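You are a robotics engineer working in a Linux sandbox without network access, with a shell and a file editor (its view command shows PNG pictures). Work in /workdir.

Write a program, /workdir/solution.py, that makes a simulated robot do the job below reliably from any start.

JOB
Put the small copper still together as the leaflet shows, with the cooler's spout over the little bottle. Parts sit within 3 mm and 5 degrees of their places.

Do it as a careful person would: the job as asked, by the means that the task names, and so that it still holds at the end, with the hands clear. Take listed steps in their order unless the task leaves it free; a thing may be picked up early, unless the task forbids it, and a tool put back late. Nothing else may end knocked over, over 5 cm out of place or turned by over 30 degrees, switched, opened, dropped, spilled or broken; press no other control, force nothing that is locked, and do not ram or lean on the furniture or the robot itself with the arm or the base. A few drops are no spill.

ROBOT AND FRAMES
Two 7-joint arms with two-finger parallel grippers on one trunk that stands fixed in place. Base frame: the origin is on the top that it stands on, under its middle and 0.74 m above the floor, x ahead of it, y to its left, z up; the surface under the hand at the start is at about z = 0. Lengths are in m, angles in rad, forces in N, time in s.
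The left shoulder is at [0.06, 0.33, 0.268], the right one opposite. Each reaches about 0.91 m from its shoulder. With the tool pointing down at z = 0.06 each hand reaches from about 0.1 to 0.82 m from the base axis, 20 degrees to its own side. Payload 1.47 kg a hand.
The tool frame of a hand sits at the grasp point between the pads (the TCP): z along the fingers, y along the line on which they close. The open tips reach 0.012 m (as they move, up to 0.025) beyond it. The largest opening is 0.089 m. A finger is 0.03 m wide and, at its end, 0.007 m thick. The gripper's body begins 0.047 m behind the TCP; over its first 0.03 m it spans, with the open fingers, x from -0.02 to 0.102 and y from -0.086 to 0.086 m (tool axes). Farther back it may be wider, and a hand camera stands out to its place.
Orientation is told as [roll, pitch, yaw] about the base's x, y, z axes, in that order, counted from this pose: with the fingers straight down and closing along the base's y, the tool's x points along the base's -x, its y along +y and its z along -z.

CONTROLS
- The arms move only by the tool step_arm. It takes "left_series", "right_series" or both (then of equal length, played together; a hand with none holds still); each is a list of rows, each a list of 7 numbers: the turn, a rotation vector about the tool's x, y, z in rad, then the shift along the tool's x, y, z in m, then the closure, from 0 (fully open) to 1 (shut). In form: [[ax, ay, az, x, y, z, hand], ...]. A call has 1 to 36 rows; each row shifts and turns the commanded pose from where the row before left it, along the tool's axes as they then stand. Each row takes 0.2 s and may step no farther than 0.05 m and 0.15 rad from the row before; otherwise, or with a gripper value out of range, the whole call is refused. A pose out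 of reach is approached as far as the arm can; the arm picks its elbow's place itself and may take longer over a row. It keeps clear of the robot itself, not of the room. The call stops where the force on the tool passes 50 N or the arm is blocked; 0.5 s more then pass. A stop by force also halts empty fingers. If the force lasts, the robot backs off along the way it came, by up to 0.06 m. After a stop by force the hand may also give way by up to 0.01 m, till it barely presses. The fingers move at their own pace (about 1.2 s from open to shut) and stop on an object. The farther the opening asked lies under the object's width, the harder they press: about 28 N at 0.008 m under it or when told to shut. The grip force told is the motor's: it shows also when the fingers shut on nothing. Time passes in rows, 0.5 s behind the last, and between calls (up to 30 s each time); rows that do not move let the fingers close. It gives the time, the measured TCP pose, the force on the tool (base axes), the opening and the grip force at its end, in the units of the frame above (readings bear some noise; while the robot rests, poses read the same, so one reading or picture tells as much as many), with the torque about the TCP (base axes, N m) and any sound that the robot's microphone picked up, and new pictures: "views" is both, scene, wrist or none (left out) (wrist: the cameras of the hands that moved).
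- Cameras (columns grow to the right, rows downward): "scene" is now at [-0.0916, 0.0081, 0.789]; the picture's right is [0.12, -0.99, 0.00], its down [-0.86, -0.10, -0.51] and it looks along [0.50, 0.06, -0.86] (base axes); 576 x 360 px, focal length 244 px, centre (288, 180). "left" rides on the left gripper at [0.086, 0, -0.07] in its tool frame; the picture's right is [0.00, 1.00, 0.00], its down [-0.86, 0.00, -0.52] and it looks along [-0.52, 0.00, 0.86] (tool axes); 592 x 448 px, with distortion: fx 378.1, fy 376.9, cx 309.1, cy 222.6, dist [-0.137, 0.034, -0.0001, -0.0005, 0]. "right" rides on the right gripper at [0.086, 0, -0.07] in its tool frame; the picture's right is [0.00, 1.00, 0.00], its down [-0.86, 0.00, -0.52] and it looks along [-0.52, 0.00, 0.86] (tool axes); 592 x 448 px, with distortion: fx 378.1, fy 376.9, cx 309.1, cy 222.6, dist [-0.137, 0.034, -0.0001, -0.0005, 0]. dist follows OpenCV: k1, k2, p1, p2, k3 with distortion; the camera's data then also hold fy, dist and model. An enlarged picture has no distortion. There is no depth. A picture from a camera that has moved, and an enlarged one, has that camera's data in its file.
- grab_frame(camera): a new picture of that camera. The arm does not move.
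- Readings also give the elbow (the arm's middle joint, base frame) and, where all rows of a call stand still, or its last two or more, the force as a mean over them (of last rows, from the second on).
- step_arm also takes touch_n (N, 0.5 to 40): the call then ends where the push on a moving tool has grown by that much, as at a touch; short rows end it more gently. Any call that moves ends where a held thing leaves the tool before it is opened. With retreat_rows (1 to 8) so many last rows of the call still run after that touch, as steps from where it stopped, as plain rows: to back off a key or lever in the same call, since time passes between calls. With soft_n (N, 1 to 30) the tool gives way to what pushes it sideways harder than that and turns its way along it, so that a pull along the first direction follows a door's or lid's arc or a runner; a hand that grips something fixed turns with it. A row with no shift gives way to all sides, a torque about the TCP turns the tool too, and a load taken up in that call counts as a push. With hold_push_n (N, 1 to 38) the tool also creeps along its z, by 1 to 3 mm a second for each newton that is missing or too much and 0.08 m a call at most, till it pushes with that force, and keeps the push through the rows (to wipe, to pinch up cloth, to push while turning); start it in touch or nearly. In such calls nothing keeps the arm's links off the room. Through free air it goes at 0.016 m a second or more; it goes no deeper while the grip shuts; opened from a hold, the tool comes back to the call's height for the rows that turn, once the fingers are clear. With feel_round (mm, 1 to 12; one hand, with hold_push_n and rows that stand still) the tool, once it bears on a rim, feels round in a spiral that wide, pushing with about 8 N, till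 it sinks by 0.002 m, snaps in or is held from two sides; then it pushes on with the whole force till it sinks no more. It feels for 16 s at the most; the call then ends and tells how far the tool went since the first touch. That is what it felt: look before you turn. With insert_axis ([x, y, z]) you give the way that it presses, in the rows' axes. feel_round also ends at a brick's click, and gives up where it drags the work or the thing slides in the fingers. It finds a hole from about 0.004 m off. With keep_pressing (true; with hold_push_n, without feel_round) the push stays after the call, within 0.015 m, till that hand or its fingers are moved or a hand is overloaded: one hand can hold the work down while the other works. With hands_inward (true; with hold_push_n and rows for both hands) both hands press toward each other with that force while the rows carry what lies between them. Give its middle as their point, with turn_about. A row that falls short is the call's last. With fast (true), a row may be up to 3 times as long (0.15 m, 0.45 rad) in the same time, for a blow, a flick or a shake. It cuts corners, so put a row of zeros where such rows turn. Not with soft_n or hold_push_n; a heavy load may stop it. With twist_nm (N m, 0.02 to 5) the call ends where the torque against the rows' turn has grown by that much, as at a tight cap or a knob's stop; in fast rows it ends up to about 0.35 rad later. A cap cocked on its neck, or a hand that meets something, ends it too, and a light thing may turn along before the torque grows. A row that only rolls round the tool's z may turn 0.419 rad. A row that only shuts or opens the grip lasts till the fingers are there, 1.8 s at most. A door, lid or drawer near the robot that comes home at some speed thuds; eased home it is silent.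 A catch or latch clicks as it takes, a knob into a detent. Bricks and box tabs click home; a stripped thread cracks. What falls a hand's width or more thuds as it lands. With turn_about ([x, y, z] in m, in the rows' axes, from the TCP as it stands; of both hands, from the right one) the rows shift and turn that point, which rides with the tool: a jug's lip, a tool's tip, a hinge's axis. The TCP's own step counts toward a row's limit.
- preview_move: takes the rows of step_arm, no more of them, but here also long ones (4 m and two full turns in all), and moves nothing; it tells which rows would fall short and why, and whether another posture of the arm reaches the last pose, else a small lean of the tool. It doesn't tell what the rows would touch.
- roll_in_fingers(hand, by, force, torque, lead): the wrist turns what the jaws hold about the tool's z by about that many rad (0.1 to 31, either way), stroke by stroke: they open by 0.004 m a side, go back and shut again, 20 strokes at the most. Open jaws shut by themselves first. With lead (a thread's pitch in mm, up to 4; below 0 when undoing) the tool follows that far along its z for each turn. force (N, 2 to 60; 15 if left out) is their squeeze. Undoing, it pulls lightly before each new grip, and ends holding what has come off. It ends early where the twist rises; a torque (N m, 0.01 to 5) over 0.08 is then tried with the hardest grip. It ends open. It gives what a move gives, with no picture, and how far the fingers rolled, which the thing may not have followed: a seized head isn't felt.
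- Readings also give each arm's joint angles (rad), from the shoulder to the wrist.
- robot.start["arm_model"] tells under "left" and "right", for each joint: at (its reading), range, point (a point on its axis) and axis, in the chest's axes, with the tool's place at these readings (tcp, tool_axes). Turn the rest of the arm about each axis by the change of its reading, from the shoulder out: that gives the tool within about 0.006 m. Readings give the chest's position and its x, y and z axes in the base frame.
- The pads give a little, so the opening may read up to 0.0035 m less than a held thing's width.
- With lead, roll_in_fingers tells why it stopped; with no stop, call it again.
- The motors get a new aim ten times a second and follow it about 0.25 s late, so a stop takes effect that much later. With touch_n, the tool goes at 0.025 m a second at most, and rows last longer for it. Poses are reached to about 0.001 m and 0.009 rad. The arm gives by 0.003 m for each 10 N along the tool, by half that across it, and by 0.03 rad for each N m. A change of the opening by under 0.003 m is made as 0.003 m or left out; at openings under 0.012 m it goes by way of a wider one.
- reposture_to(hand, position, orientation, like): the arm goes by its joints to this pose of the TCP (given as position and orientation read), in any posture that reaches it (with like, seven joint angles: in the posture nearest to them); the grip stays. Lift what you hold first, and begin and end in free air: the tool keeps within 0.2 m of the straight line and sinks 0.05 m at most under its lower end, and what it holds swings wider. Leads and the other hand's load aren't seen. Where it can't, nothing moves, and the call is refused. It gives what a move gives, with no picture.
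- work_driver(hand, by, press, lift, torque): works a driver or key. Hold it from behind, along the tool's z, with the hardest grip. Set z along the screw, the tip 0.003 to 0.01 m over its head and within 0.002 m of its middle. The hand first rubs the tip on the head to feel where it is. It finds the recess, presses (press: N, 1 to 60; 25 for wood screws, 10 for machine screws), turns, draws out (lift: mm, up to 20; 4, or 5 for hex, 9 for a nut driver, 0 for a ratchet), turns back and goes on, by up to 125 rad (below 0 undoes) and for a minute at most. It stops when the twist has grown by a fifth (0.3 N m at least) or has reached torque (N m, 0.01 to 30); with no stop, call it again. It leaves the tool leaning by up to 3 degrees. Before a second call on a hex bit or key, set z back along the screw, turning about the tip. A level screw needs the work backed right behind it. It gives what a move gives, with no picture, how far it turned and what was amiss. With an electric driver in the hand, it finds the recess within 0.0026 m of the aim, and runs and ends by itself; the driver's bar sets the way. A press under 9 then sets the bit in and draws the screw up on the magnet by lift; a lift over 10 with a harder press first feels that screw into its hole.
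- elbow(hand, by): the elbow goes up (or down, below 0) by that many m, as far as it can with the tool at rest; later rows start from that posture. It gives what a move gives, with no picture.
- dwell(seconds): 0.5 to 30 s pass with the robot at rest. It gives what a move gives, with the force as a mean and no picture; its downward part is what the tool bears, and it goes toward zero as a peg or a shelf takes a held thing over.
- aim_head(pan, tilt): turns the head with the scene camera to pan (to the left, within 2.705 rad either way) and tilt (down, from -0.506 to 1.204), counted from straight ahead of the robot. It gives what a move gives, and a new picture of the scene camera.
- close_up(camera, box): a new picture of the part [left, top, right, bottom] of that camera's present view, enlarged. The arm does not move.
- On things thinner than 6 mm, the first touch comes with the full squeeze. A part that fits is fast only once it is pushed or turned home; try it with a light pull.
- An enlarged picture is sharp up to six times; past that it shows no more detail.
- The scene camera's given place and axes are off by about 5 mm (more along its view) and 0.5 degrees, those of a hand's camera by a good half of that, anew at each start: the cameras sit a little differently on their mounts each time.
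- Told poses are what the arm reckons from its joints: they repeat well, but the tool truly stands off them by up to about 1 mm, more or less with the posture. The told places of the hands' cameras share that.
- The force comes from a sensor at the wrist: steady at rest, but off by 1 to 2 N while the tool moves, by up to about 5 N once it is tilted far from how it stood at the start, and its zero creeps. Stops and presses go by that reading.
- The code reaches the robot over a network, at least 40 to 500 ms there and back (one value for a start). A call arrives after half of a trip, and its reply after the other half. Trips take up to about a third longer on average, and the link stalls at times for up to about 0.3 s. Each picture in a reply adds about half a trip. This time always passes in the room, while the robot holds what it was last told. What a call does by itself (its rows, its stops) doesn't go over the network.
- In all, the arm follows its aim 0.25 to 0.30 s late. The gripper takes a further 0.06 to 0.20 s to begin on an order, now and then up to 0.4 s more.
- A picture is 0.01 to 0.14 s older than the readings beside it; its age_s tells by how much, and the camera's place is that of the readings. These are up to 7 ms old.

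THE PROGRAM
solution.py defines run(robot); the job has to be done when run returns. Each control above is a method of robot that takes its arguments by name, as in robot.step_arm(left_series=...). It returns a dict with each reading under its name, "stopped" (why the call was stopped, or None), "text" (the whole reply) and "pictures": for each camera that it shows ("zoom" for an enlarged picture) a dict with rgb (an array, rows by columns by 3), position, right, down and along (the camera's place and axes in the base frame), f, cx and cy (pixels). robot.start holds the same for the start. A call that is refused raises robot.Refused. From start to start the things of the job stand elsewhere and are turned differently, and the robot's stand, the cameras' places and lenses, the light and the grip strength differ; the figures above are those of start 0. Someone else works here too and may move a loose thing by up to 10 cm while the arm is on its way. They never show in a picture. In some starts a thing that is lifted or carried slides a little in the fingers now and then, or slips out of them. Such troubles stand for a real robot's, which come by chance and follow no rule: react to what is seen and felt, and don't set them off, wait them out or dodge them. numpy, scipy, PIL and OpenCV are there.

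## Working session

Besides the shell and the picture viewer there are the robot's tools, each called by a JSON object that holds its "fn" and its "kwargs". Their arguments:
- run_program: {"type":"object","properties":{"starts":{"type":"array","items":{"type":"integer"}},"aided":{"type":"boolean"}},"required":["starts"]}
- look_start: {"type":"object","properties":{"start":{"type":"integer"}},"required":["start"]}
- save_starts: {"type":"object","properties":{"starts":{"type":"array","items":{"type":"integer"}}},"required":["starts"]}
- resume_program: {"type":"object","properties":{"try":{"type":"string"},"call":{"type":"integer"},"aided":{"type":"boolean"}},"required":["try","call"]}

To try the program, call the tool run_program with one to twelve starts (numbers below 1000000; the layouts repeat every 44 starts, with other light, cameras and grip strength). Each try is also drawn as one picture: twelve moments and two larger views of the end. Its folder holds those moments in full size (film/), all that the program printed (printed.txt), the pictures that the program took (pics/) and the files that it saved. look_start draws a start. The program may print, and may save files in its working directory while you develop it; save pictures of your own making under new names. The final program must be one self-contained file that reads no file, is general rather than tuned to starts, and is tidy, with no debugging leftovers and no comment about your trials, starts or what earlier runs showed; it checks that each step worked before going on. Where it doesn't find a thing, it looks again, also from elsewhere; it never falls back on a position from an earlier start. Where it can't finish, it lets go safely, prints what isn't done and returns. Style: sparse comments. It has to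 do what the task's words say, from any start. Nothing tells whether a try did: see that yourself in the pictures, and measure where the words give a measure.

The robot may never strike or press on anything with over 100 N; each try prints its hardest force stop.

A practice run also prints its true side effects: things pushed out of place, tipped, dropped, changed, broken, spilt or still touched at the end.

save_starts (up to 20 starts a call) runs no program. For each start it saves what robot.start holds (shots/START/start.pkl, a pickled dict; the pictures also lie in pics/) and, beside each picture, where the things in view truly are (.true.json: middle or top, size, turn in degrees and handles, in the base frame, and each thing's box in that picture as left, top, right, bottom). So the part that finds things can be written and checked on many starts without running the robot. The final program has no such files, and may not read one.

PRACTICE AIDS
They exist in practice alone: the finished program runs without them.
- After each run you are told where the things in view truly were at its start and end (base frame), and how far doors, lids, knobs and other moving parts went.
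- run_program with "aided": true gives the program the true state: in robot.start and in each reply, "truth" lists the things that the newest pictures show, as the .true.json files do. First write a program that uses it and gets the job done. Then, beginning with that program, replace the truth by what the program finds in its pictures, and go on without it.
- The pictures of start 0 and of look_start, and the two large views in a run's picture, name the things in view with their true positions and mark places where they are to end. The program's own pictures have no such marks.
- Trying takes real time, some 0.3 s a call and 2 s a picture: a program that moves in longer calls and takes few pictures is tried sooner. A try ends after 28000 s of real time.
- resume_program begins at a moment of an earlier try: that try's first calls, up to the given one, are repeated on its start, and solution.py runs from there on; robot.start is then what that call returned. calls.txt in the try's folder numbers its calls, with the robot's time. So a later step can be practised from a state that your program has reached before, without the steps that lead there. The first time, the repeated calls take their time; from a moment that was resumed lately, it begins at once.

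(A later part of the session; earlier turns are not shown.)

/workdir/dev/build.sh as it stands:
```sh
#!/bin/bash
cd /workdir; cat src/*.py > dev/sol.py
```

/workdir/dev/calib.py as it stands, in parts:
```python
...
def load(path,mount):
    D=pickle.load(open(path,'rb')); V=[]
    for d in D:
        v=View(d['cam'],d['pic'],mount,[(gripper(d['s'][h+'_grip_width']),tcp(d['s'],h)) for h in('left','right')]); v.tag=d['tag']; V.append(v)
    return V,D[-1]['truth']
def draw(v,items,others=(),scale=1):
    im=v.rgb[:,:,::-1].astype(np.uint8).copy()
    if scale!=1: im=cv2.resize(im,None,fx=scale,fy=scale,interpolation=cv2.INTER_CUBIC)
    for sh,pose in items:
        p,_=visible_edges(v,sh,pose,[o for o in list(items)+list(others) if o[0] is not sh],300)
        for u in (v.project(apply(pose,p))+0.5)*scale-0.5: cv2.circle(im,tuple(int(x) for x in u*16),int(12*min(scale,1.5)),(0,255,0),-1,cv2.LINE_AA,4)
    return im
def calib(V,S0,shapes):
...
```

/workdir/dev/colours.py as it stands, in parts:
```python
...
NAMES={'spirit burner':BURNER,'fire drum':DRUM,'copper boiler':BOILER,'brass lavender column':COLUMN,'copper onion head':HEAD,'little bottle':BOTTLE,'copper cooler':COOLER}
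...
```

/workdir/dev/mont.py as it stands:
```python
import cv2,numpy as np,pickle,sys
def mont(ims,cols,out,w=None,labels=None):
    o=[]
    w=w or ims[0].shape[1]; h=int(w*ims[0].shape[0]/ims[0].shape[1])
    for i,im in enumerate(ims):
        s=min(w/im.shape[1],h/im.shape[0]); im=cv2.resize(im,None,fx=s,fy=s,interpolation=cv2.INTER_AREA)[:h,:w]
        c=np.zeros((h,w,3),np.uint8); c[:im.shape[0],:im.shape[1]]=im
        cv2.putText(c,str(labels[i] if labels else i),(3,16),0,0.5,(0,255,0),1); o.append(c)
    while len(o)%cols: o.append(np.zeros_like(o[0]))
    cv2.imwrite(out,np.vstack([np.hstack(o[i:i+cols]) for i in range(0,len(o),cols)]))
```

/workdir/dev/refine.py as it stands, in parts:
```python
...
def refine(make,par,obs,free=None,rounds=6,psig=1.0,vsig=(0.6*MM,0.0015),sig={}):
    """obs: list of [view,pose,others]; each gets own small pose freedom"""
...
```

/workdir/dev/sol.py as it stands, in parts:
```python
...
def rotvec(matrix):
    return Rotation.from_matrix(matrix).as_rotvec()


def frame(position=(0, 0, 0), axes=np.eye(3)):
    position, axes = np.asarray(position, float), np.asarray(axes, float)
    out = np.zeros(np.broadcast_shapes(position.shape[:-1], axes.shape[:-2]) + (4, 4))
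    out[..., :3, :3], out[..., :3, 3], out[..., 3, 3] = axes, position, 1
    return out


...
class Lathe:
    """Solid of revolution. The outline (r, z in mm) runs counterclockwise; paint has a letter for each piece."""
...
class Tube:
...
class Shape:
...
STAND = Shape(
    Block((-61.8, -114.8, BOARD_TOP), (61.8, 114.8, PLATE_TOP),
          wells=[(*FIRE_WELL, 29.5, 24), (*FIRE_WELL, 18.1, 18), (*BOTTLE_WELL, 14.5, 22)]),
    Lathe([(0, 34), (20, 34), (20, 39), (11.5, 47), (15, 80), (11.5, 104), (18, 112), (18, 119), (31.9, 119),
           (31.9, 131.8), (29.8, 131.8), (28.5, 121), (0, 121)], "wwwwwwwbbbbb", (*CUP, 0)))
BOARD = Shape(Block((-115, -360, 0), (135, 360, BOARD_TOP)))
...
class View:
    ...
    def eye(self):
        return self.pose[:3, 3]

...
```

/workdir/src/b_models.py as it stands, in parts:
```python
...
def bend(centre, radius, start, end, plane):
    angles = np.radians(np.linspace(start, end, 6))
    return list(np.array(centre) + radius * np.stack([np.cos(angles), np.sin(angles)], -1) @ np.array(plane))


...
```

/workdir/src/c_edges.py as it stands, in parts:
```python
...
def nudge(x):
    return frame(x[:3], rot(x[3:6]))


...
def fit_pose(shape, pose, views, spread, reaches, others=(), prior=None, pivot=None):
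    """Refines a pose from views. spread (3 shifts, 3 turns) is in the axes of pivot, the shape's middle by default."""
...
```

View /tmp/a.png

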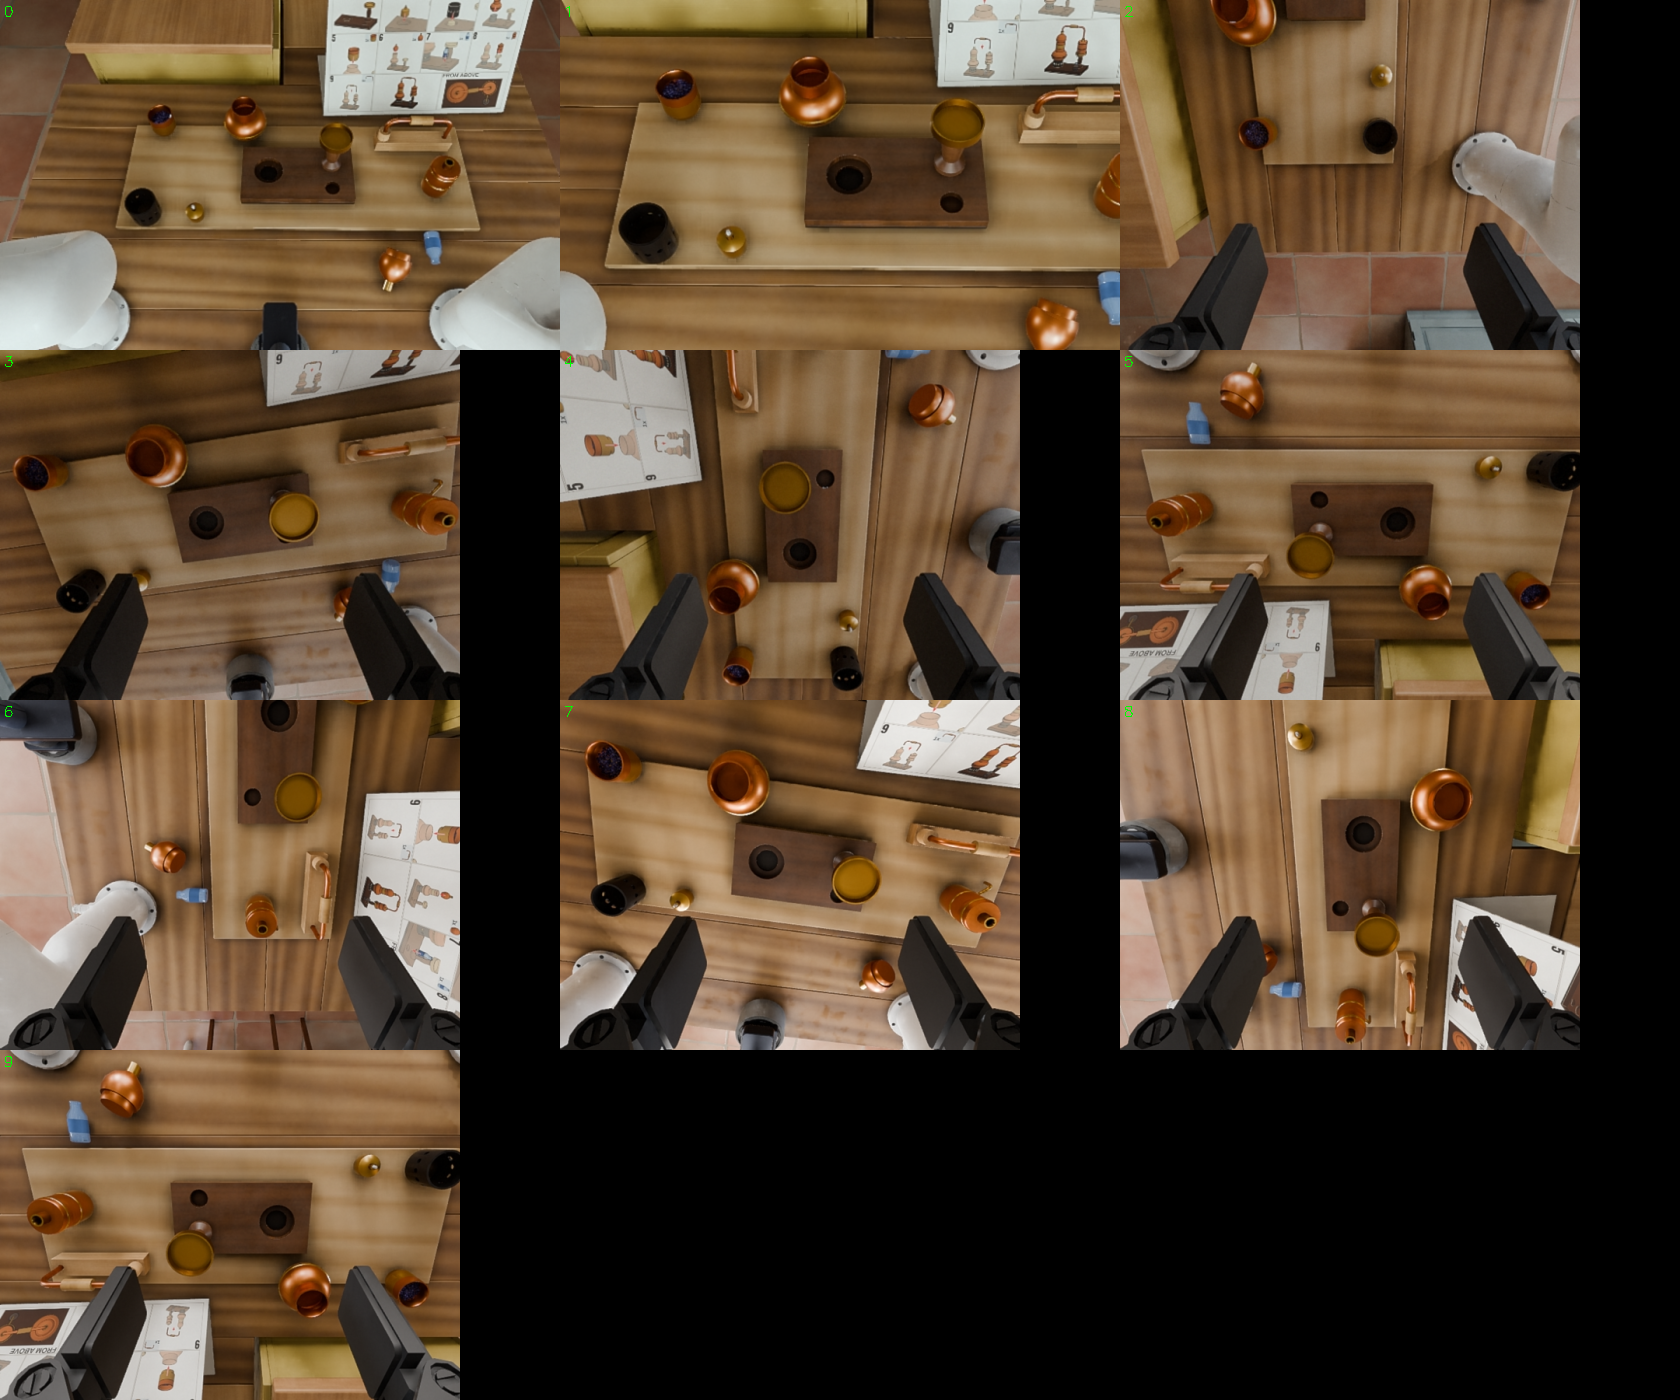

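View /tmp/b.png

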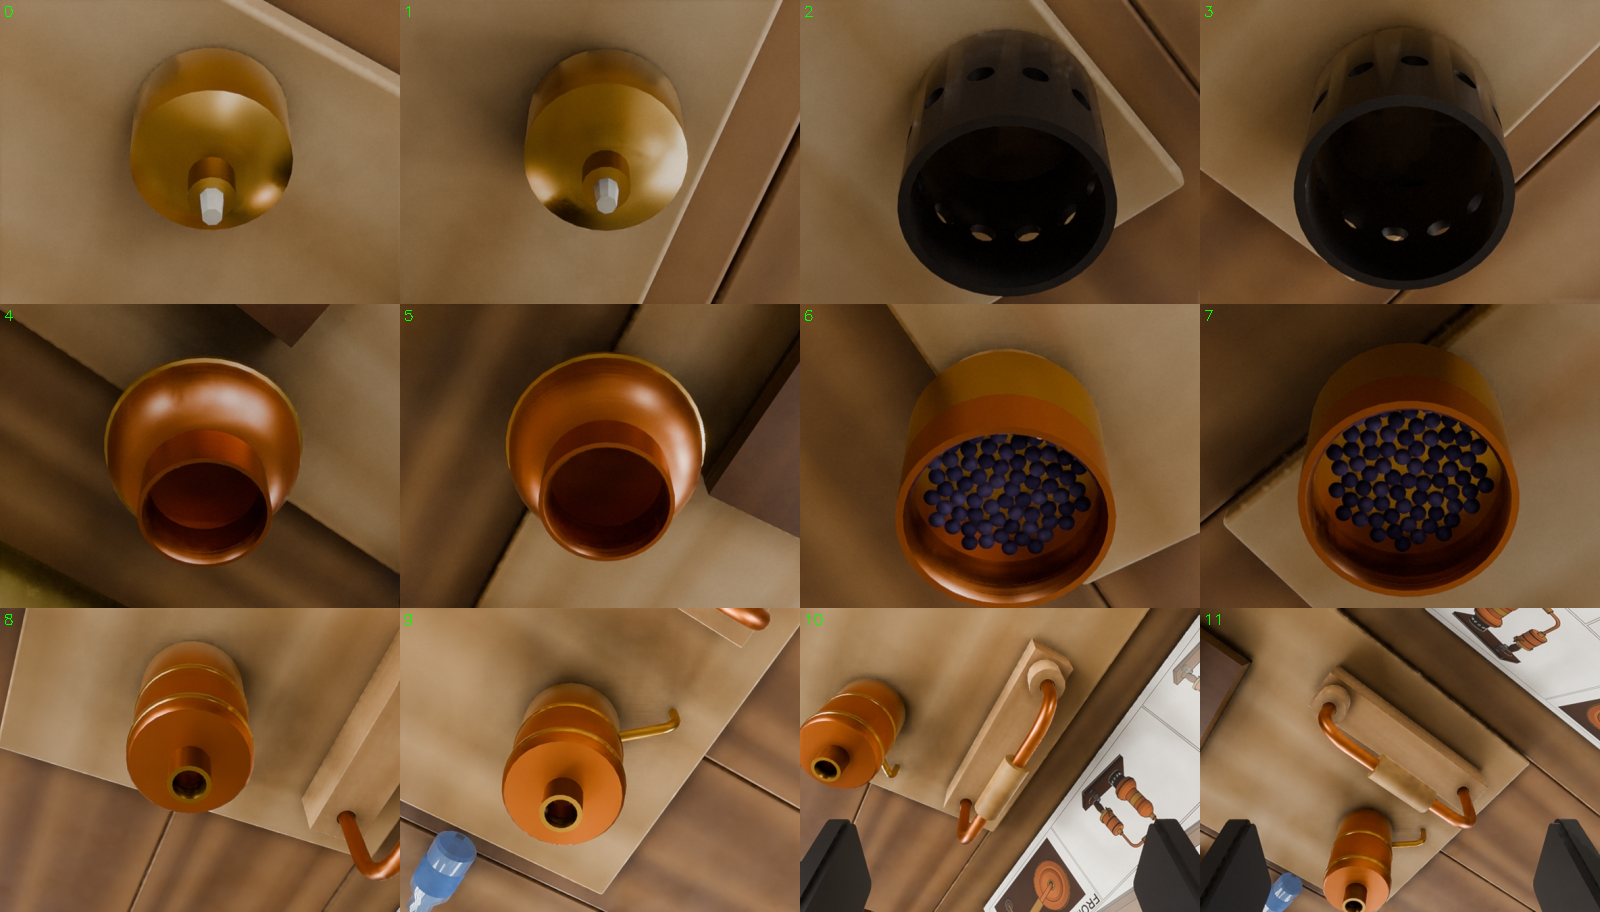

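```bash
cd /workdir && bash dev/build.sh && cat > dev/prep.py <<'E'
import sys; sys.path.insert(0,'dev')
from colours import *
import os
RUNS=[f'runs/010_start{s}' for s in (1,8,14,21,25,38)]+[f'runs/009_start{s}' for s in (0,19,34)]
def prepared(run):
    mount={c:np.eye(4) for c in('left','right','scene')}
    V,T=load(run+'/data.pkl',mount)
    f=run+'/cal.pkl'
    if os.path.exists(f):
        m,P=pickle.load(open(f,'rb')); mount.update(m)
    else:
        P,x,s=calib([v for v in V if not v.tag.startswith('part')],frame(np.array(T['still stand']['centre'])*[1,1,0]),[STAND,BOARD]); print(run,s,x[:4]*1e3)
        pickle.dump((mount,P),open(f,'wb'))
    return V,T,P
if __name__=='__main__':
    np.set_printoptions(precision=2,suppress=True,linewidth=150)
    for run in RUNS:
        V,T,P=prepared(run)
        for n,t in T.items():
            if n in NAMES or 'pipe' in n: print('  ',n,t['centre'],t['size'],t['yaw'],t.get('tilt'))
E
python3 dev/prep.py
```

```text
runs/010_start1 0.6674804461648789 [-0.31 -0.3  -0.01 -0.02]
   spirit burner [0.267, 0.168, 0.034] [0.035, 0.035, 0.043] 146.0 0
   fire drum [0.27, 0.266, 0.04] [0.058, 0.057, 0.055] -84.0 0
   copper boiler [0.477, 0.077, 0.054] [0.09, 0.09, 0.084] 91.0 0
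   brass lavender column [0.48, 0.26, 0.038] [0.053, 0.053, 0.052] 145.0 0
   copper onion head [0.152, -0.208, 0.024] [0.058, 0.058, 0.074] 64.0 115
   little bottle [0.2, -0.294, 0.014] [0.028, 0.027, 0.06] 88.0 90
   copper cooler [0.346, -0.332, 0.06] [0.055, 0.09, 0.096] 40.0 0
   swan neck pipe [0.44, -0.285, 0.061] [0.144, 0.018, 0.098] -90.0 0
runs/010_start8 0.6735445686105473 [-0.43  0.05 -0.12  0.09]
   spirit burner [0.251, -0.105, 0.034] [0.035, 0.035, 0.043] -169.0 0
   fire drum [0.16, 0.376, 0.028] [0.058, 0.057, 0.055] 84.0 0
   copper boiler [0.354, 0.283, 0.054] [0.09, 0.09, 0.084] 100.0 0
   brass lavender column [0.327, 0.384, 0.038] [0.053, 0.053, 0.052] -115.0 0
   copper onion head [0.431, 0.102, 0.049] [0.058, 0.058, 0.074] -121.0 0
   little bottle [0.168, -0.177, 0.03] [0.028, 0.027, 0.06] -109.0 0
   copper cooler [0.263, -0.25, 0.06] [0.055, 0.09, 0.096] -90.0 0
   swan neck pipe [0.39, -0.185, 0.061] [0.144, 0.018, 0.098] -90.0 0
runs/010_start14 0.6390434535403029 [ 0.09 -0.24 -0.05 -0.78]
   spirit burner [0.25, 0.275, 0.034] [0.035, 0.035, 0.043] 44.0 0
   fire drum [0.179, 0.419, 0.034] [0.058, 0.057, 0.055] -20.0 16
   copper boiler [0.463, 0.206, 0.048] [0.09, 0.09, 0.084] -10.0 25
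   brass lavender column [0.348, 0.378, 0.038] [0.053, 0.053, 0.052] -23.0 0
   copper onion head [0.428, 0.105, 0.049] [0.058, 0.058, 0.074] 76.0 0
   little bottle [0.171, -0.222, 0.03] [0.028, 0.027, 0.06] -55.0 0
   copper cooler [0.263, -0.25, 0.06] [0.055, 0.09, 0.096] -90.0 0
   swan neck pipe [0.39, -0.185, 0.061] [0.144, 0.018, 0.098] -90.0 0
runs/010_start21 0.591027308893586 [ 1.23 -1.03 -0.05 -0.62]
   spirit burner [0.254, 0.122, 0.034] [0.035, 0.035, 0.043] -42.0 0
   fire drum [0.225, 0.316, 0.036] [0.058, 0.057, 0.055] -48.0 21
   copper boiler [0.445, 0.229, 0.054] [0.09, 0.09, 0.084] -134.0 0
   brass lavender column [0.467, 0.348, 0.038] [0.053, 0.053, 0.052] 155.0 0
   copper onion head [0.167, -0.083, 0.028] [0.058, 0.058, 0.074] 90.0 90
   little bottle [0.186, -0.206, 0.014] [0.028, 0.027, 0.06] 90.0 90
   copper cooler [0.313, -0.3, 0.06] [0.055, 0.09, 0.096] -90.0 0
   swan neck pipe [0.44, -0.235, 0.061] [0.144, 0.018, 0.098] -90.0 0
runs/010_start25 0.6277209320200277 [ 0.69 -1.63 -0.01 -1.31]
   spirit burner [0.334, 0.297, 0.034] [0.035, 0.035, 0.043] 8.0 0
   fire drum [0.199, 0.322, 0.028] [0.058, 0.057, 0.055] 108.0 0
   copper boiler [0.42, 0.255, 0.054] [0.09, 0.09, 0.084] -90.0 0
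   brass lavender column [0.549, 0.382, 0.026] [0.053, 0.053, 0.052] -99.0 89
   copper onion head [0.292, -0.104, 0.049] [0.058, 0.058, 0.074] -93.0 0
   little bottle [0.225, -0.14, 0.03] [0.028, 0.027, 0.06] -105.0 0
   copper cooler [0.313, -0.25, 0.06] [0.055, 0.09, 0.096] -90.0 0
   swan neck pipe [0.44, -0.185, 0.061] [0.144, 0.018, 0.098] -90.0 0
runs/010_start38 0.7003102220806732 [-0.24  0.04  0.03  0.28]
   spirit burner [0.458, 0.211, 0.026] [0.035, 0.035, 0.043] -166.0 29
   fire drum [0.201, 0.392, 0.034] [0.058, 0.057, 0.055] -80.0 15
   copper boiler [0.245, 0.202, 0.054] [0.09, 0.09, 0.084] -156.0 0
   brass lavender column [0.349, 0.349, 0.038] [0.053, 0.053, 0.052] -104.0 0
   copper onion head [0.255, -0.155, 0.049] [0.058, 0.058, 0.074] -90.0 0
   little bottle [0.156, -0.263, 0.014] [0.028, 0.027, 0.06] 90.0 90
   copper cooler [0.124, -0.142, 0.024] [0.055, 0.09, 0.096] -86.0 90
   swan neck pipe [0.39, -0.235, 0.061] [0.144, 0.018, 0.098] -90.0 0
runs/009_start0 0.6426655503115131 [-0.3  -0.76 -0.02  0.84]
   spirit burner [0.528, 0.315, 0.017] [0.035, 0.035, 0.043] 97.0 90
   fire drum [0.223, 0.342, 0.035] [0.058, 0.057, 0.055] 36.0 20
   copper boiler [0.512, 0.156, 0.048] [0.09, 0.09, 0.084] -85.0 29
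   brass lavender column [0.477, 0.056, 0.038] [0.053, 0.053, 0.052] 112.0 0
   copper onion head [0.328, -0.201, 0.049] [0.058, 0.058, 0.074] 138.0 0
   little bottle [0.2, -0.256, 0.014] [0.028, 0.027, 0.06] 87.0 90
   copper cooler [0.313, -0.3, 0.06] [0.055, 0.09, 0.096] -90.0 0
   swan neck pipe [0.44, -0.235, 0.061] [0.144, 0.018, 0.098] -90.0 0
runs/009_start19 0.6759352950250618 [-0.01  0.14 -0.05 -0.72]
   spirit burner [0.172, 0.243, 0.026] [0.035, 0.035, 0.043] 145.0 29
   fire drum [0.225, 0.438, 0.036] [0.058, 0.057, 0.055] 21.0 25
   copper boiler [0.36, 0.266, 0.054] [0.09, 0.09, 0.084] -73.0 0
   brass lavender column [0.394, 0.395, 0.038] [0.053, 0.053, 0.052] -10.0 0
   copper onion head [0.112, -0.002, 0.028] [0.058, 0.058, 0.074] -85.0 90
   little bottle [0.164, -0.191, 0.03] [0.028, 0.027, 0.06] 141.0 0
   copper cooler [0.263, -0.25, 0.06] [0.055, 0.09, 0.096] -90.0 0
   swan neck pipe [0.39, -0.185, 0.061] [0.144, 0.018, 0.098] -90.0 0
runs/009_start34 0.6890855205737645 [ 0.08  0.39 -0.06 -0.06]
   spirit burner [0.336, 0.235, 0.034] [0.035, 0.035, 0.043] -163.0 0
   fire drum [0.254, 0.349, 0.04] [0.058, 0.057, 0.055] 119.0 0
   copper boiler [0.477, 0.212, 0.054] [0.09, 0.09, 0.084] 67.0 0
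   brass lavender column [0.476, 0.334, 0.038] [0.053, 0.053, 0.052] -72.0 0
   copper onion head [0.323, -0.287, 0.049] [0.058, 0.058, 0.074] -178.0 0
   little bottle [0.193, -0.21, 0.014] [0.028, 0.027, 0.06] 90.0 90
   copper cooler [0.166, -0.008, 0.024] [0.055, 0.09, 0.096] -95.0 90
   swan neck pipe [0.44, -0.235, 0.061] [0.144, 0.018, 0.098] -90.0 0
```

```bash
cd /workdir && cat > dev/refparts.py <<'E'
import sys; sys.path.insert(0,'dev')
from prep import *
from refine import refine
np.set_printoptions(precision=2,suppress=True,linewidth=150)
M={}
M['spirit burner']=(lambda p:Shape(Lathe([(0,0),(p['r']-1.8,0),(p['r'],2),(p['r'],p['h1']),(p['r2'],p['h2']),(p['r3'],p['h2']),(p['r3'],p['h3']),(2.1,p['h3']),(1.6,p['h4']),(0,p['h4'])],"bbbbbbbww")),dict(r=17.3,h1=22,r2=9,h2=28.3,r3=4.8,h3=36.3,h4=43.3))
M['fire drum']=(lambda p:Shape(Lathe([(p['ri'],0),(p['r']-1.5,0),(p['r'],2),(p['r'],p['h']),(p['rt'],p['h']),(p['ri'],53),(p['ri'],0)],"kkkkkk")),dict(r=28.7,h=55.3,rt=26.5,ri=25.7))
M['copper boiler']=(lambda p:Shape(Lathe([(0,0),(23.3,0),(24.8,2),(24.8,6.5),(32.5,6.5),(41,16.5),(44.3,p['b0']),(p['rb'],p['b0']),(p['rb'],p['b1']),(44.5,p['b1']),(p['r1'],44.5),(p['r2'],56),(p['rn'],p['hn']),(p['rn'],p['h']),(p['ri'],p['h']),(23.5,81),(23.5,p['fl']),(0,p['fl'])],"ccccccbbbcccccccc")),dict(b0=28.5,b1=33,rb=46.2,r1=43.5,r2=35,rn=26.4,hn=62,h=84,ri=24.5,fl=62))
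M['brass lavender column']=(lambda p:Shape(Lathe([(0,0),(21,0),(22.5,2),(22.5,p['h0']),(p['r'],p['h0']),(p['r'],p['h1']),(p['r'],p['h']),(p['ri'],p['h']),(23.5,49),(23.5,38),(20,38),(0,38)],"bbbbbcccccv")),dict(h0=11,r=26.4,h1=36,h=52,ri=24.5))
M['copper onion head']=(lambda p:Shape(Lathe([(0,0),(21,0),(22.5,2),(22.5,11),(26.4,11),(p['r1'],20.5),(p['r2'],32),(p['r3'],45.5),(p['rn'],p['hn']),(p['rn'],p['h']),(p['ri'],p['h']),(p['rj'],71),(p['rj'],60),(0,60)],"ccccccccbbbbc")),dict(r1=28.9,r2=28.9,r3=23,rn=9,hn=58,h=74,ri=7,rj=5.7))
M['little bottle']=(lambda p:Shape(Lathe([(0,0),(12,0),(p['r'],2),(p['r'],p['h1']),(p['rn'],p['h2']),(p['rn'],p['h']),(p['ri'],p['h']),(p['ri'],48),(0,48)],"uuuuuuuu")),dict(r=13.7,h1=40,rn=8,h2=50,h=60,ri=6))
M['copper cooler']=(lambda p:Shape(Lathe([(0,0),(25.3,0),(p['r'],2),(p['r'],p['h1']),(p['rn'],p['h1']),(p['rn'],p['h']),(p['ri'],p['h']),(p['rj'],93),(p['rj'],82),(0,82)],"ccccbbbbc"),
    Tube([(26,0,p['z0']),*bend((p['sx']-10,0,p['z1']),10,87,0,XZ),(p['sx'],0,p['z2'])],p['sr'],"b")),dict(r=27,h1=81,rn=9,h=96,ri=7,rj=5.7,z0=25,sx=58.3,z1=13.5,z2=2,sr=2.7))
M['swan neck pipe']=(lambda p:Shape(Lathe([(0,-p['hl']),(p['hr'],-p['hl']),(p['hr'],p['hl']),(0,p['hl'])],"www"),Tube([(89,0,-p['s']),*bend((p['b'],0,p['b']-p['s']),p['b'],270,180,XZ),*bend((p['b'],0,p['s']-p['b']),p['b'],180,90,XZ),(50,0,p['s'])],p['r'],"c")),dict(hl=23,hr=9,s=66,b=22,r=4.5))
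data=[prepared(r) for r in RUNS[:6]]
ims=[]
for n in sys.argv[1:] or M:
    make,par=M[n]
    for it in range(2):
        sh=make(par); obs=[]; 
        for V,T,P in data:
            t=T[n]
            vs=[v for v in V if v.tag.startswith('part:'+n)]
            if not vs or t.get('tilt',0): continue
            R=rot(UP*np.radians(t['yaw']-90)) if 'cooler' in n else np.eye(3)
            oth=[]
            if 'pipe' in n: R=np.array([[0,0,-1],[1,0,0],[0,1,0.]]).T; R[:,1]=np.cross(R[:,2],R[:,0]); oth=[(HOLDER,P)]
            pose=frame(np.array(t['centre'])-R@sh.middle,R)
            if 'pipe' not in n: pose[2,3]=0.012 if pose[2,3]>.006 else 0
            pose2,s=fit_pose(sh,pose,vs,[2*MM,2*MM,2*MM if 'pipe' in n else 0,.02*('pipe' in n),.02*('pipe' in n),.05*(len(sh.solids)>1)],[.004,.002,.001],oth)
            if it: print(n,round(s,2),(pose2[:3,3]-pose[:3,3])*1e3,rotvec(pose2[:3,:3]@pose[:3,:3].T), pose2[:3,3] if 'pipe' in n else '')
            obs+=[[v,pose2,oth] for v in vs]
        if obs: par,dx=refine(make,par,obs,vsig=(.5*MM,.001),sig=dict(h=.3))
    sh=make(par)
    for (v,pose,oth),d in list(zip(obs,dx))[:4]: ims.append(draw(v,[(sh,pose@frame(sh.middle)@nudge(d)@frame(-sh.middle))],oth))
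mont(ims,4,'/tmp/a.png',480)
E
time python3 dev/refparts.py 'spirit burner' 'fire drum' 'copper boiler' 'brass lavender column'
```

```text
support 0.650 r=17.52(0.03) h1=21.84(0.18) r2=9.00(1.00) h2=28.06(0.29) r3=4.98(0.05) h3=35.77(0.21) h4=43.39(0.31)
spirit burner 0.32 [-0.79  0.27  0.  ] [0. 0. 0.] 
spirit burner 0.37 [-0.47 -0.19  0.  ] [0. 0. 0.] 
spirit burner 0.38 [ 1.06 -0.68  0.  ] [0. 0. 0.] 
spirit burner 0.35 [ 1.22 -0.4   0.  ] [0. 0. 0.] 
support 0.649 r=17.53(0.03) h1=21.81(0.18) r2=9.00(1.00) h2=28.02(0.29) r3=4.97(0.05) h3=35.73(0.21) h4=43.38(0.31)
support 0.615 r=28.89(0.07) h=55.25(0.22) rt=25.90(0.08) ri=26.08(0.18)
fire drum 0.33 [-0.41  1.32  0.  ] [0. 0. 0.] 
support 0.608 r=28.94(0.07) h=55.15(0.22) rt=25.94(0.08) ri=26.07(0.18)
support 0.593 b0=31.85(0.27) b1=33.42(0.19) rb=46.24(0.05) r1=43.23(0.07) r2=35.00(1.00) rn=26.55(0.04) hn=61.16(0.24) h=83.36(0.12) ri=24.65(0.04) fl=61.34(0.18)
copper boiler 0.46 [-0.99  0.21 -0.  ] [0. 0. 0.] 
copper boiler 0.5 [-0.53  0.3  -0.  ] [0. 0. 0.] 
copper boiler 0.41 [ 0.33 -0.78 -0.  ] [0. 0. 0.] 
copper boiler 0.4 [-0.11 -1.42 -0.  ] [0. 0. 0.] 
copper boiler 0.52 [-0.16  0.15 -0.  ] [0. 0. 0.] 
support 0.599 b0=32.88(0.25) b1=33.53(0.19) rb=46.27(0.04) r1=43.22(0.07) r2=35.00(1.00) rn=26.54(0.04) hn=61.10(0.24) h=83.29(0.12) ri=24.62(0.04) fl=61.29(0.18)
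support 0.435 h0=12.11(0.19) r=26.41(0.03) h1=36.43(0.19) h=52.58(0.10) ri=24.50(0.03)
brass lavender column 0.28 [-0.26 -0.37  0.  ] [0. 0. 0.] 
brass lavender column 0.26 [-0.44 -0.08  0.  ] [0. 0. 0.] 
brass lavender column 0.29 [ 0.26 -0.42  0.  ] [0. 0. 0.] 
brass lavender column 0.28 [ 0.57 -1.52  0.  ] [0. 0. 0.] 
brass lavender column 0.29 [-0.17 -0.11  0.  ] [0. 0. 0.] 
support 0.448 h0=13.25(0.19) r=26.34(0.03) h1=37.20(0.18) h=53.35(0.09) ri=24.44(0.03)
real	0m10.047s
user	0m11.389s
sys	0m0.966s
```

View /tmp/a.png

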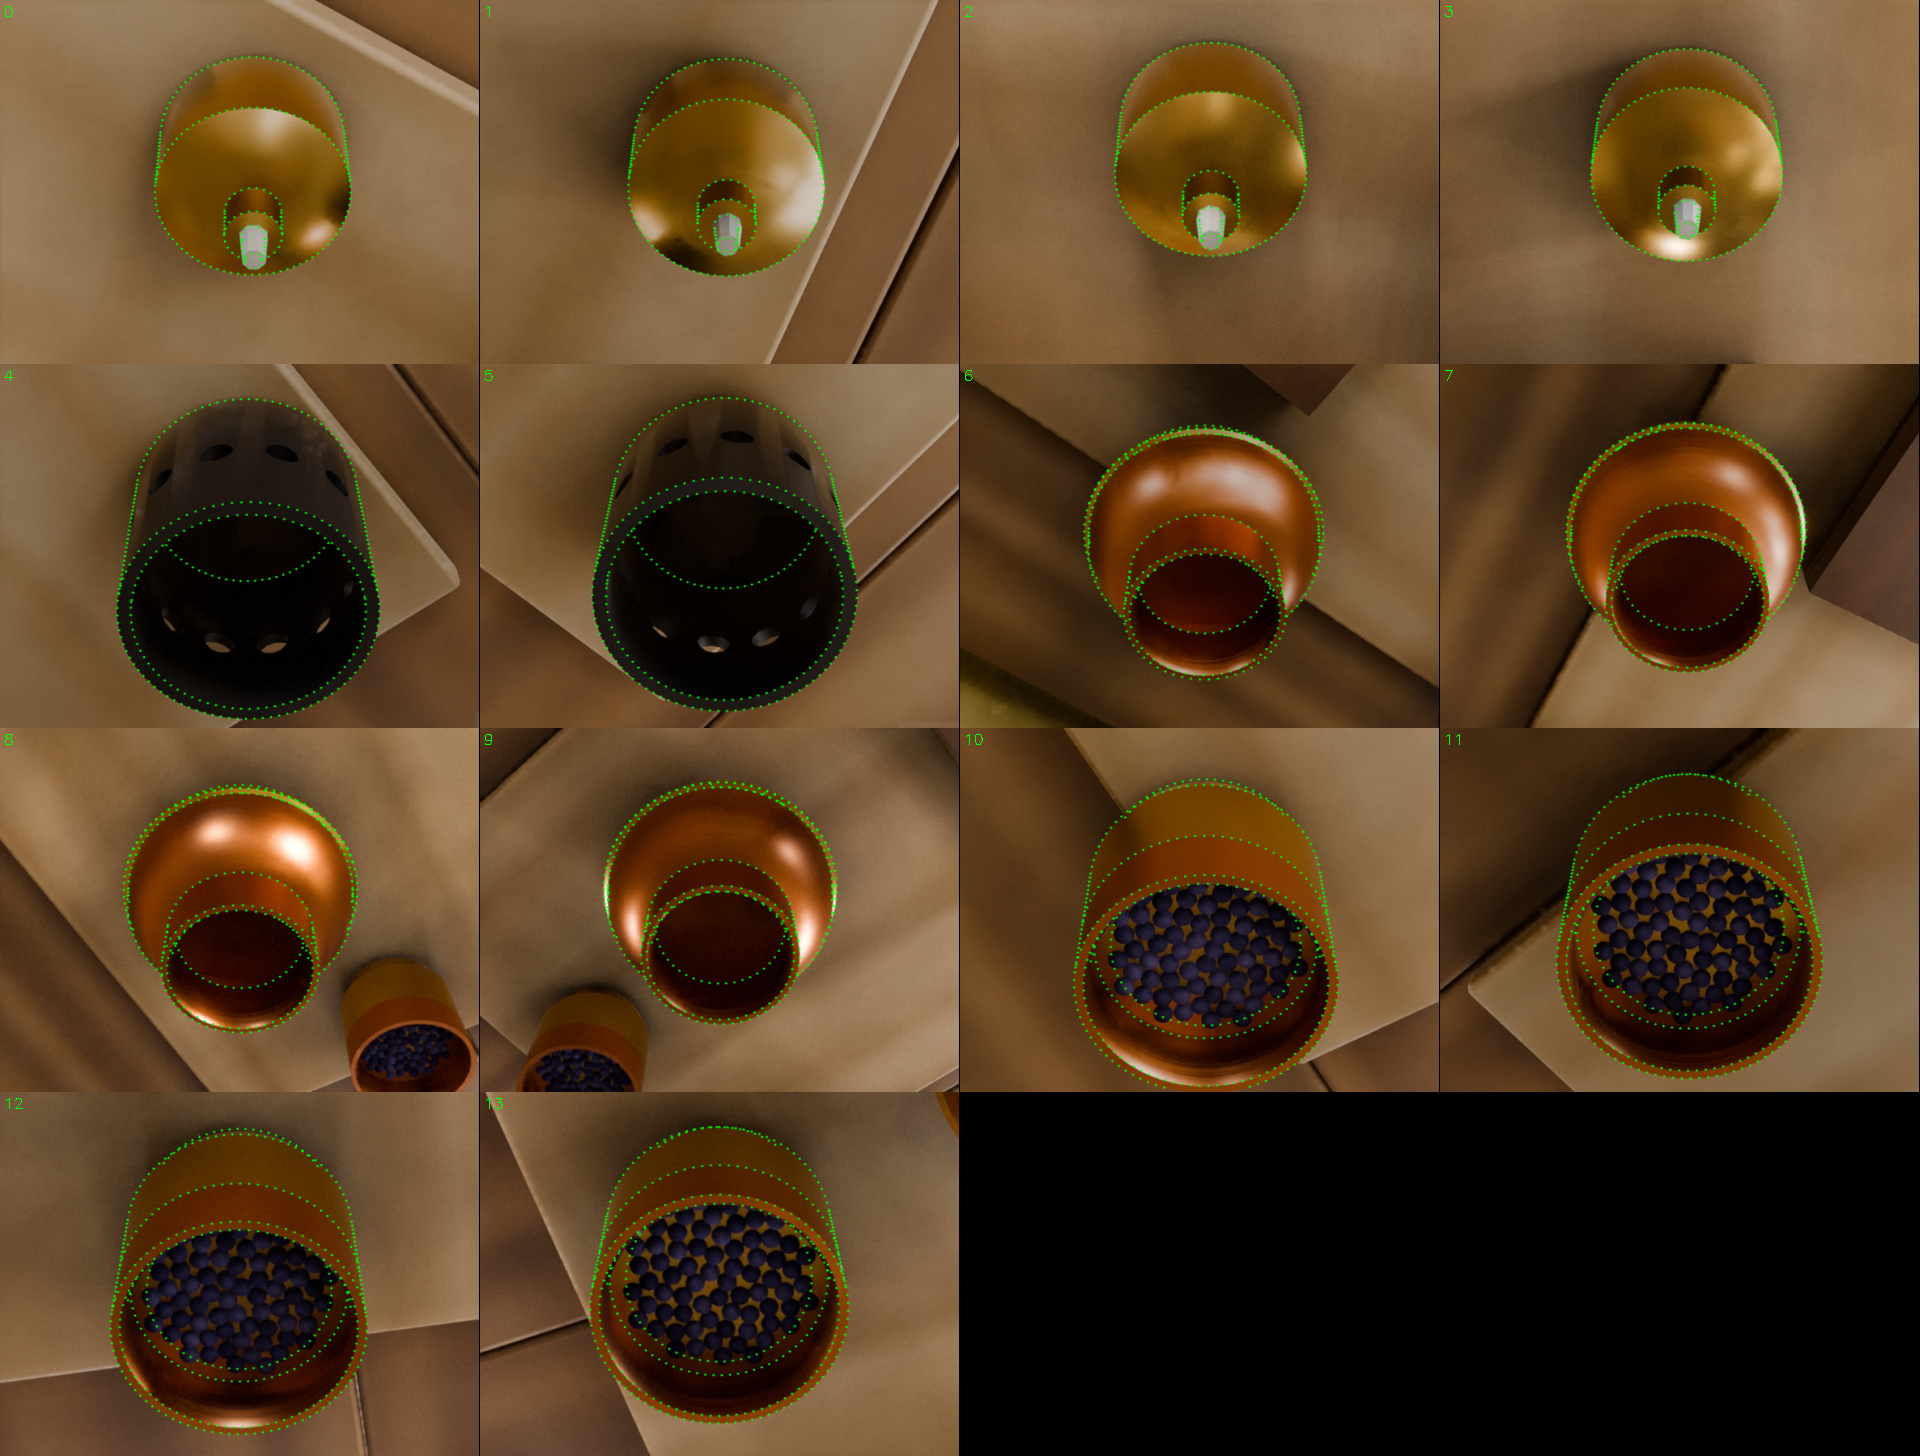

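```bash
cd /workdir && sed -i 's/mont(ims,4,.\/tmp\/a.png.,480)/mont(ims,4,"\/tmp\/a.png",400)/' dev/refparts.py && python3 dev/refparts.py 'copper onion head' 'little bottle' 'copper cooler' 'swan neck pipe'
```

```text
support 0.546 r1=28.88(0.08) r2=28.91(0.07) r3=22.75(0.12) rn=8.93(0.05) hn=58.20(0.27) h=73.88(0.15) ri=6.77(0.07) rj=5.61(0.15)
copper onion head 0.49 [-0.9  -0.26 -0.  ] [0. 0. 0.] 
copper onion head 0.42 [-0.69 -0.59 -0.  ] [0. 0. 0.] 
copper onion head 0.5 [-0.45 -0.86 -0.  ] [0. 0. 0.] 
copper onion head 0.53 [-0.51 -0.12 -0.  ] [0. 0. 0.] 
support 0.553 r1=28.87(0.08) r2=28.91(0.07) r3=22.73(0.11) rn=8.93(0.04) hn=58.18(0.25) h=73.86(0.14) ri=6.78(0.07) rj=5.62(0.14)
support 0.606 r=14.19(0.07) h1=39.48(0.49) rn=8.04(0.08) h2=50.11(0.91) h=59.93(0.23) ri=5.98(0.12)
little bottle 0.44 [-0.81 -0.72  0.  ] [0. 0. 0.] 
support 0.617 r=14.21(0.10) h1=39.35(0.59) rn=8.04(0.12) h2=50.23(0.96) h=59.94(0.25) ri=5.98(0.18)
support 0.397 r=26.87(0.05) h1=79.38(0.19) rn=8.86(0.05) h=96.34(0.17) ri=6.71(0.08) rj=5.34(0.16) z0=25.14(0.54) sx=58.02(0.15) z1=13.46(0.38) z2=2.23(0.54) sr=2.49(0.07)
copper cooler 0.38 [-0.21 -0.1  -0.  ] [0. 0. 0.] 
copper cooler 0.36 [0.09 0.22 0.  ] [0. 0. 0.] 
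copper cooler 0.29 [ 0.03 -0.13 -0.  ] [0. 0. 0.] 
copper cooler 0.41 [ 0.49 -0.66 -0.  ] [0.   0.   0.01] 
copper cooler 0.34 [-0.44 -0.57 -0.  ] [0. 0. 0.] 
support 0.411 r=26.99(0.04) h1=79.12(0.19) rn=8.85(0.05) h=96.38(0.17) ri=6.72(0.08) rj=5.33(0.16) z0=25.30(0.54) sx=57.98(0.15) z1=13.24(0.38) z2=2.03(0.54) sr=2.51(0.07)
support 0.601 hl=22.32(0.13) hr=9.01(0.07) s=65.83(0.13) b=23.33(0.45) r=4.20(0.05)
swan neck pipe 0.63 [-0.91 -0.25 -3.78] [-0.   -0.01  0.  ] [ 0.44 -0.29  0.1 ]
swan neck pipe 0.64 [-0.85 -0.17 -4.03] [-0.01 -0.01 -0.  ] [ 0.39 -0.19  0.1 ]
swan neck pipe 0.55 [-0.47 -0.18 -2.4 ] [-0.01 -0.   -0.  ] [ 0.39 -0.19  0.1 ]
swan neck pipe 0.6 [ 0.48 -1.44 -3.77] [-0.   -0.01  0.  ] [ 0.44 -0.24  0.1 ]
swan neck pipe 0.6 [-0.13 -0.74 -1.67] [-0.01 -0.   -0.  ] [ 0.44 -0.19  0.1 ]
swan neck pipe 0.64 [-0.59  0.01 -3.45] [-0.   -0.01  0.  ] [ 0.39 -0.23  0.1 ]
support 0.617 hl=22.16(0.13) hr=9.04(0.07) s=65.89(0.13) b=24.00(0.45) r=4.19(0.05)
```

View /tmp/a.png

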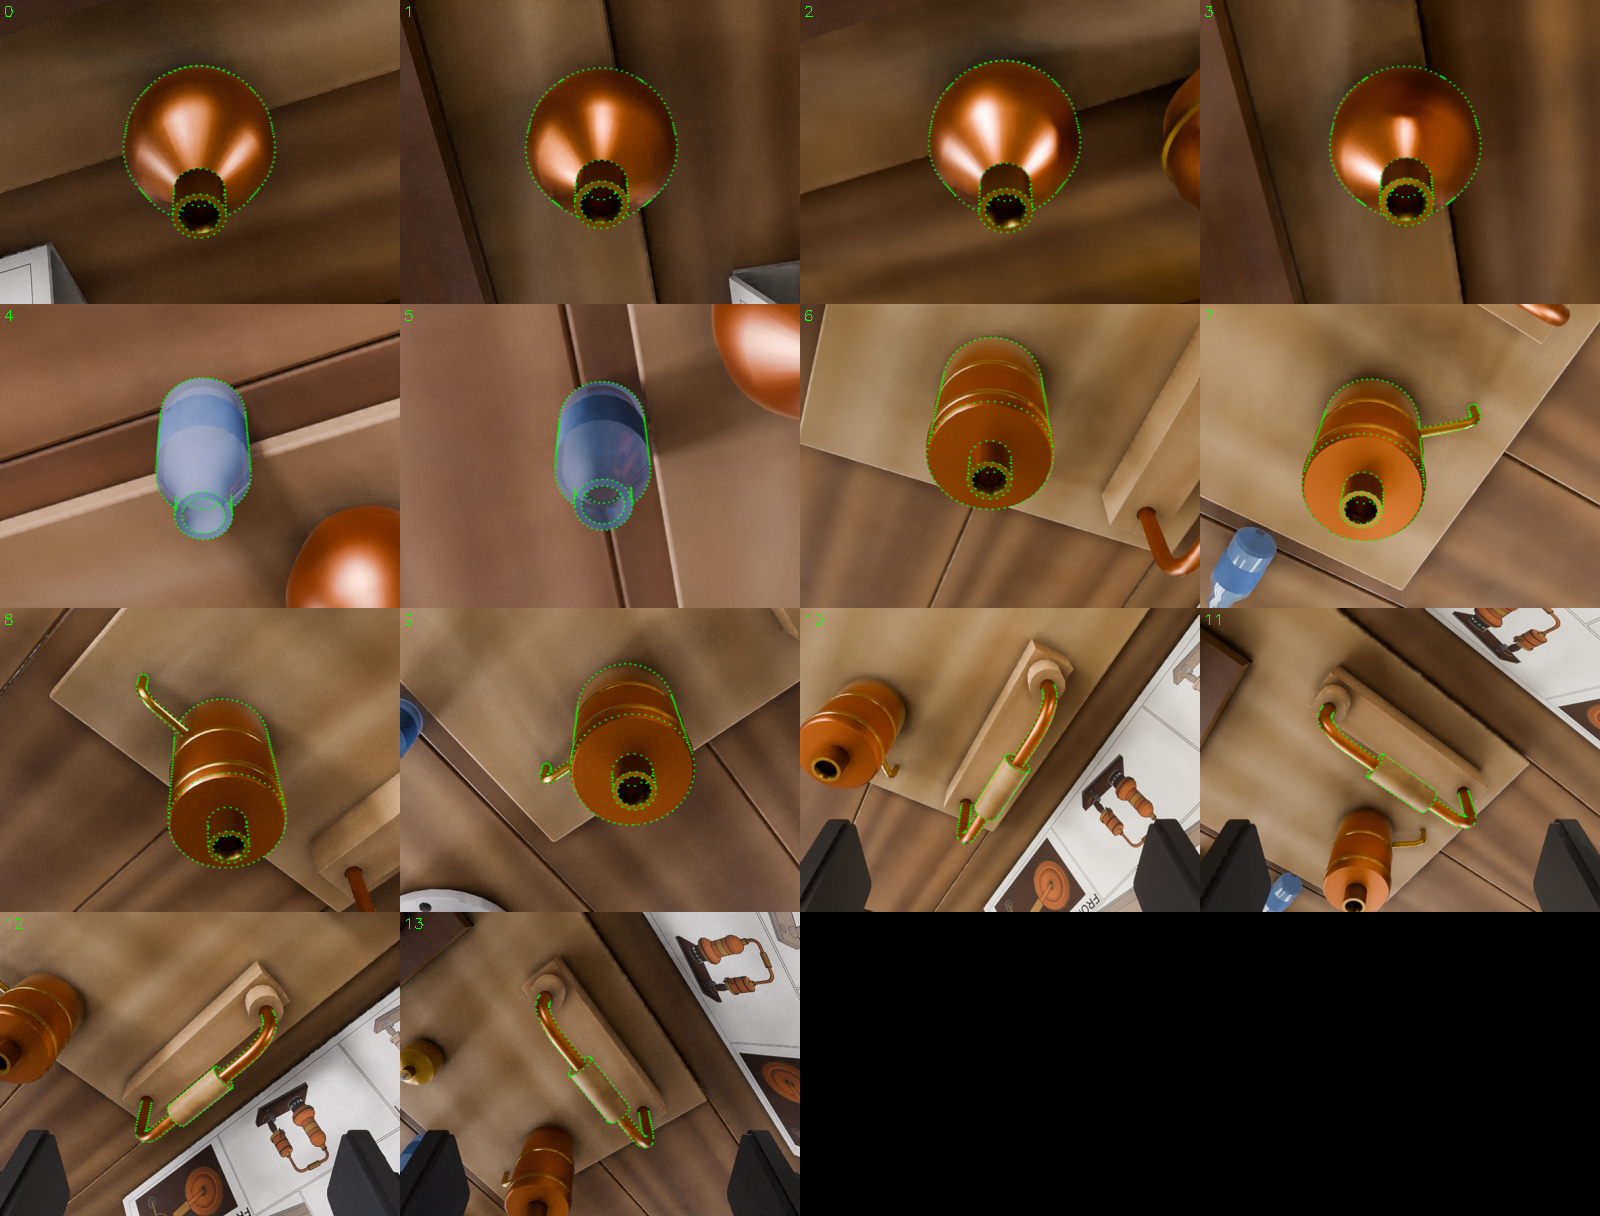

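```bash
cd /workdir && cat > /tmp/v2.py <<'E'
import sys; sys.path.insert(0,'dev')
from calib import *
ims=[];lab=[]
for r in ('006','007','008'):
    L=pickle.load(open(f'runs/{r}_start35/log.pkl','rb'))
    for i,l in enumerate(L):
        if r!='006': ims.append(l['pic']['rgb'][:,:,::-1]); lab.append(f"{r}:{i} {l['tag'][:14]} {l['hand']}")
mont(ims,6,'/tmp/a.png',280,lab)
E
python3 /tmp/v2.py
```

```text
(no output)
```

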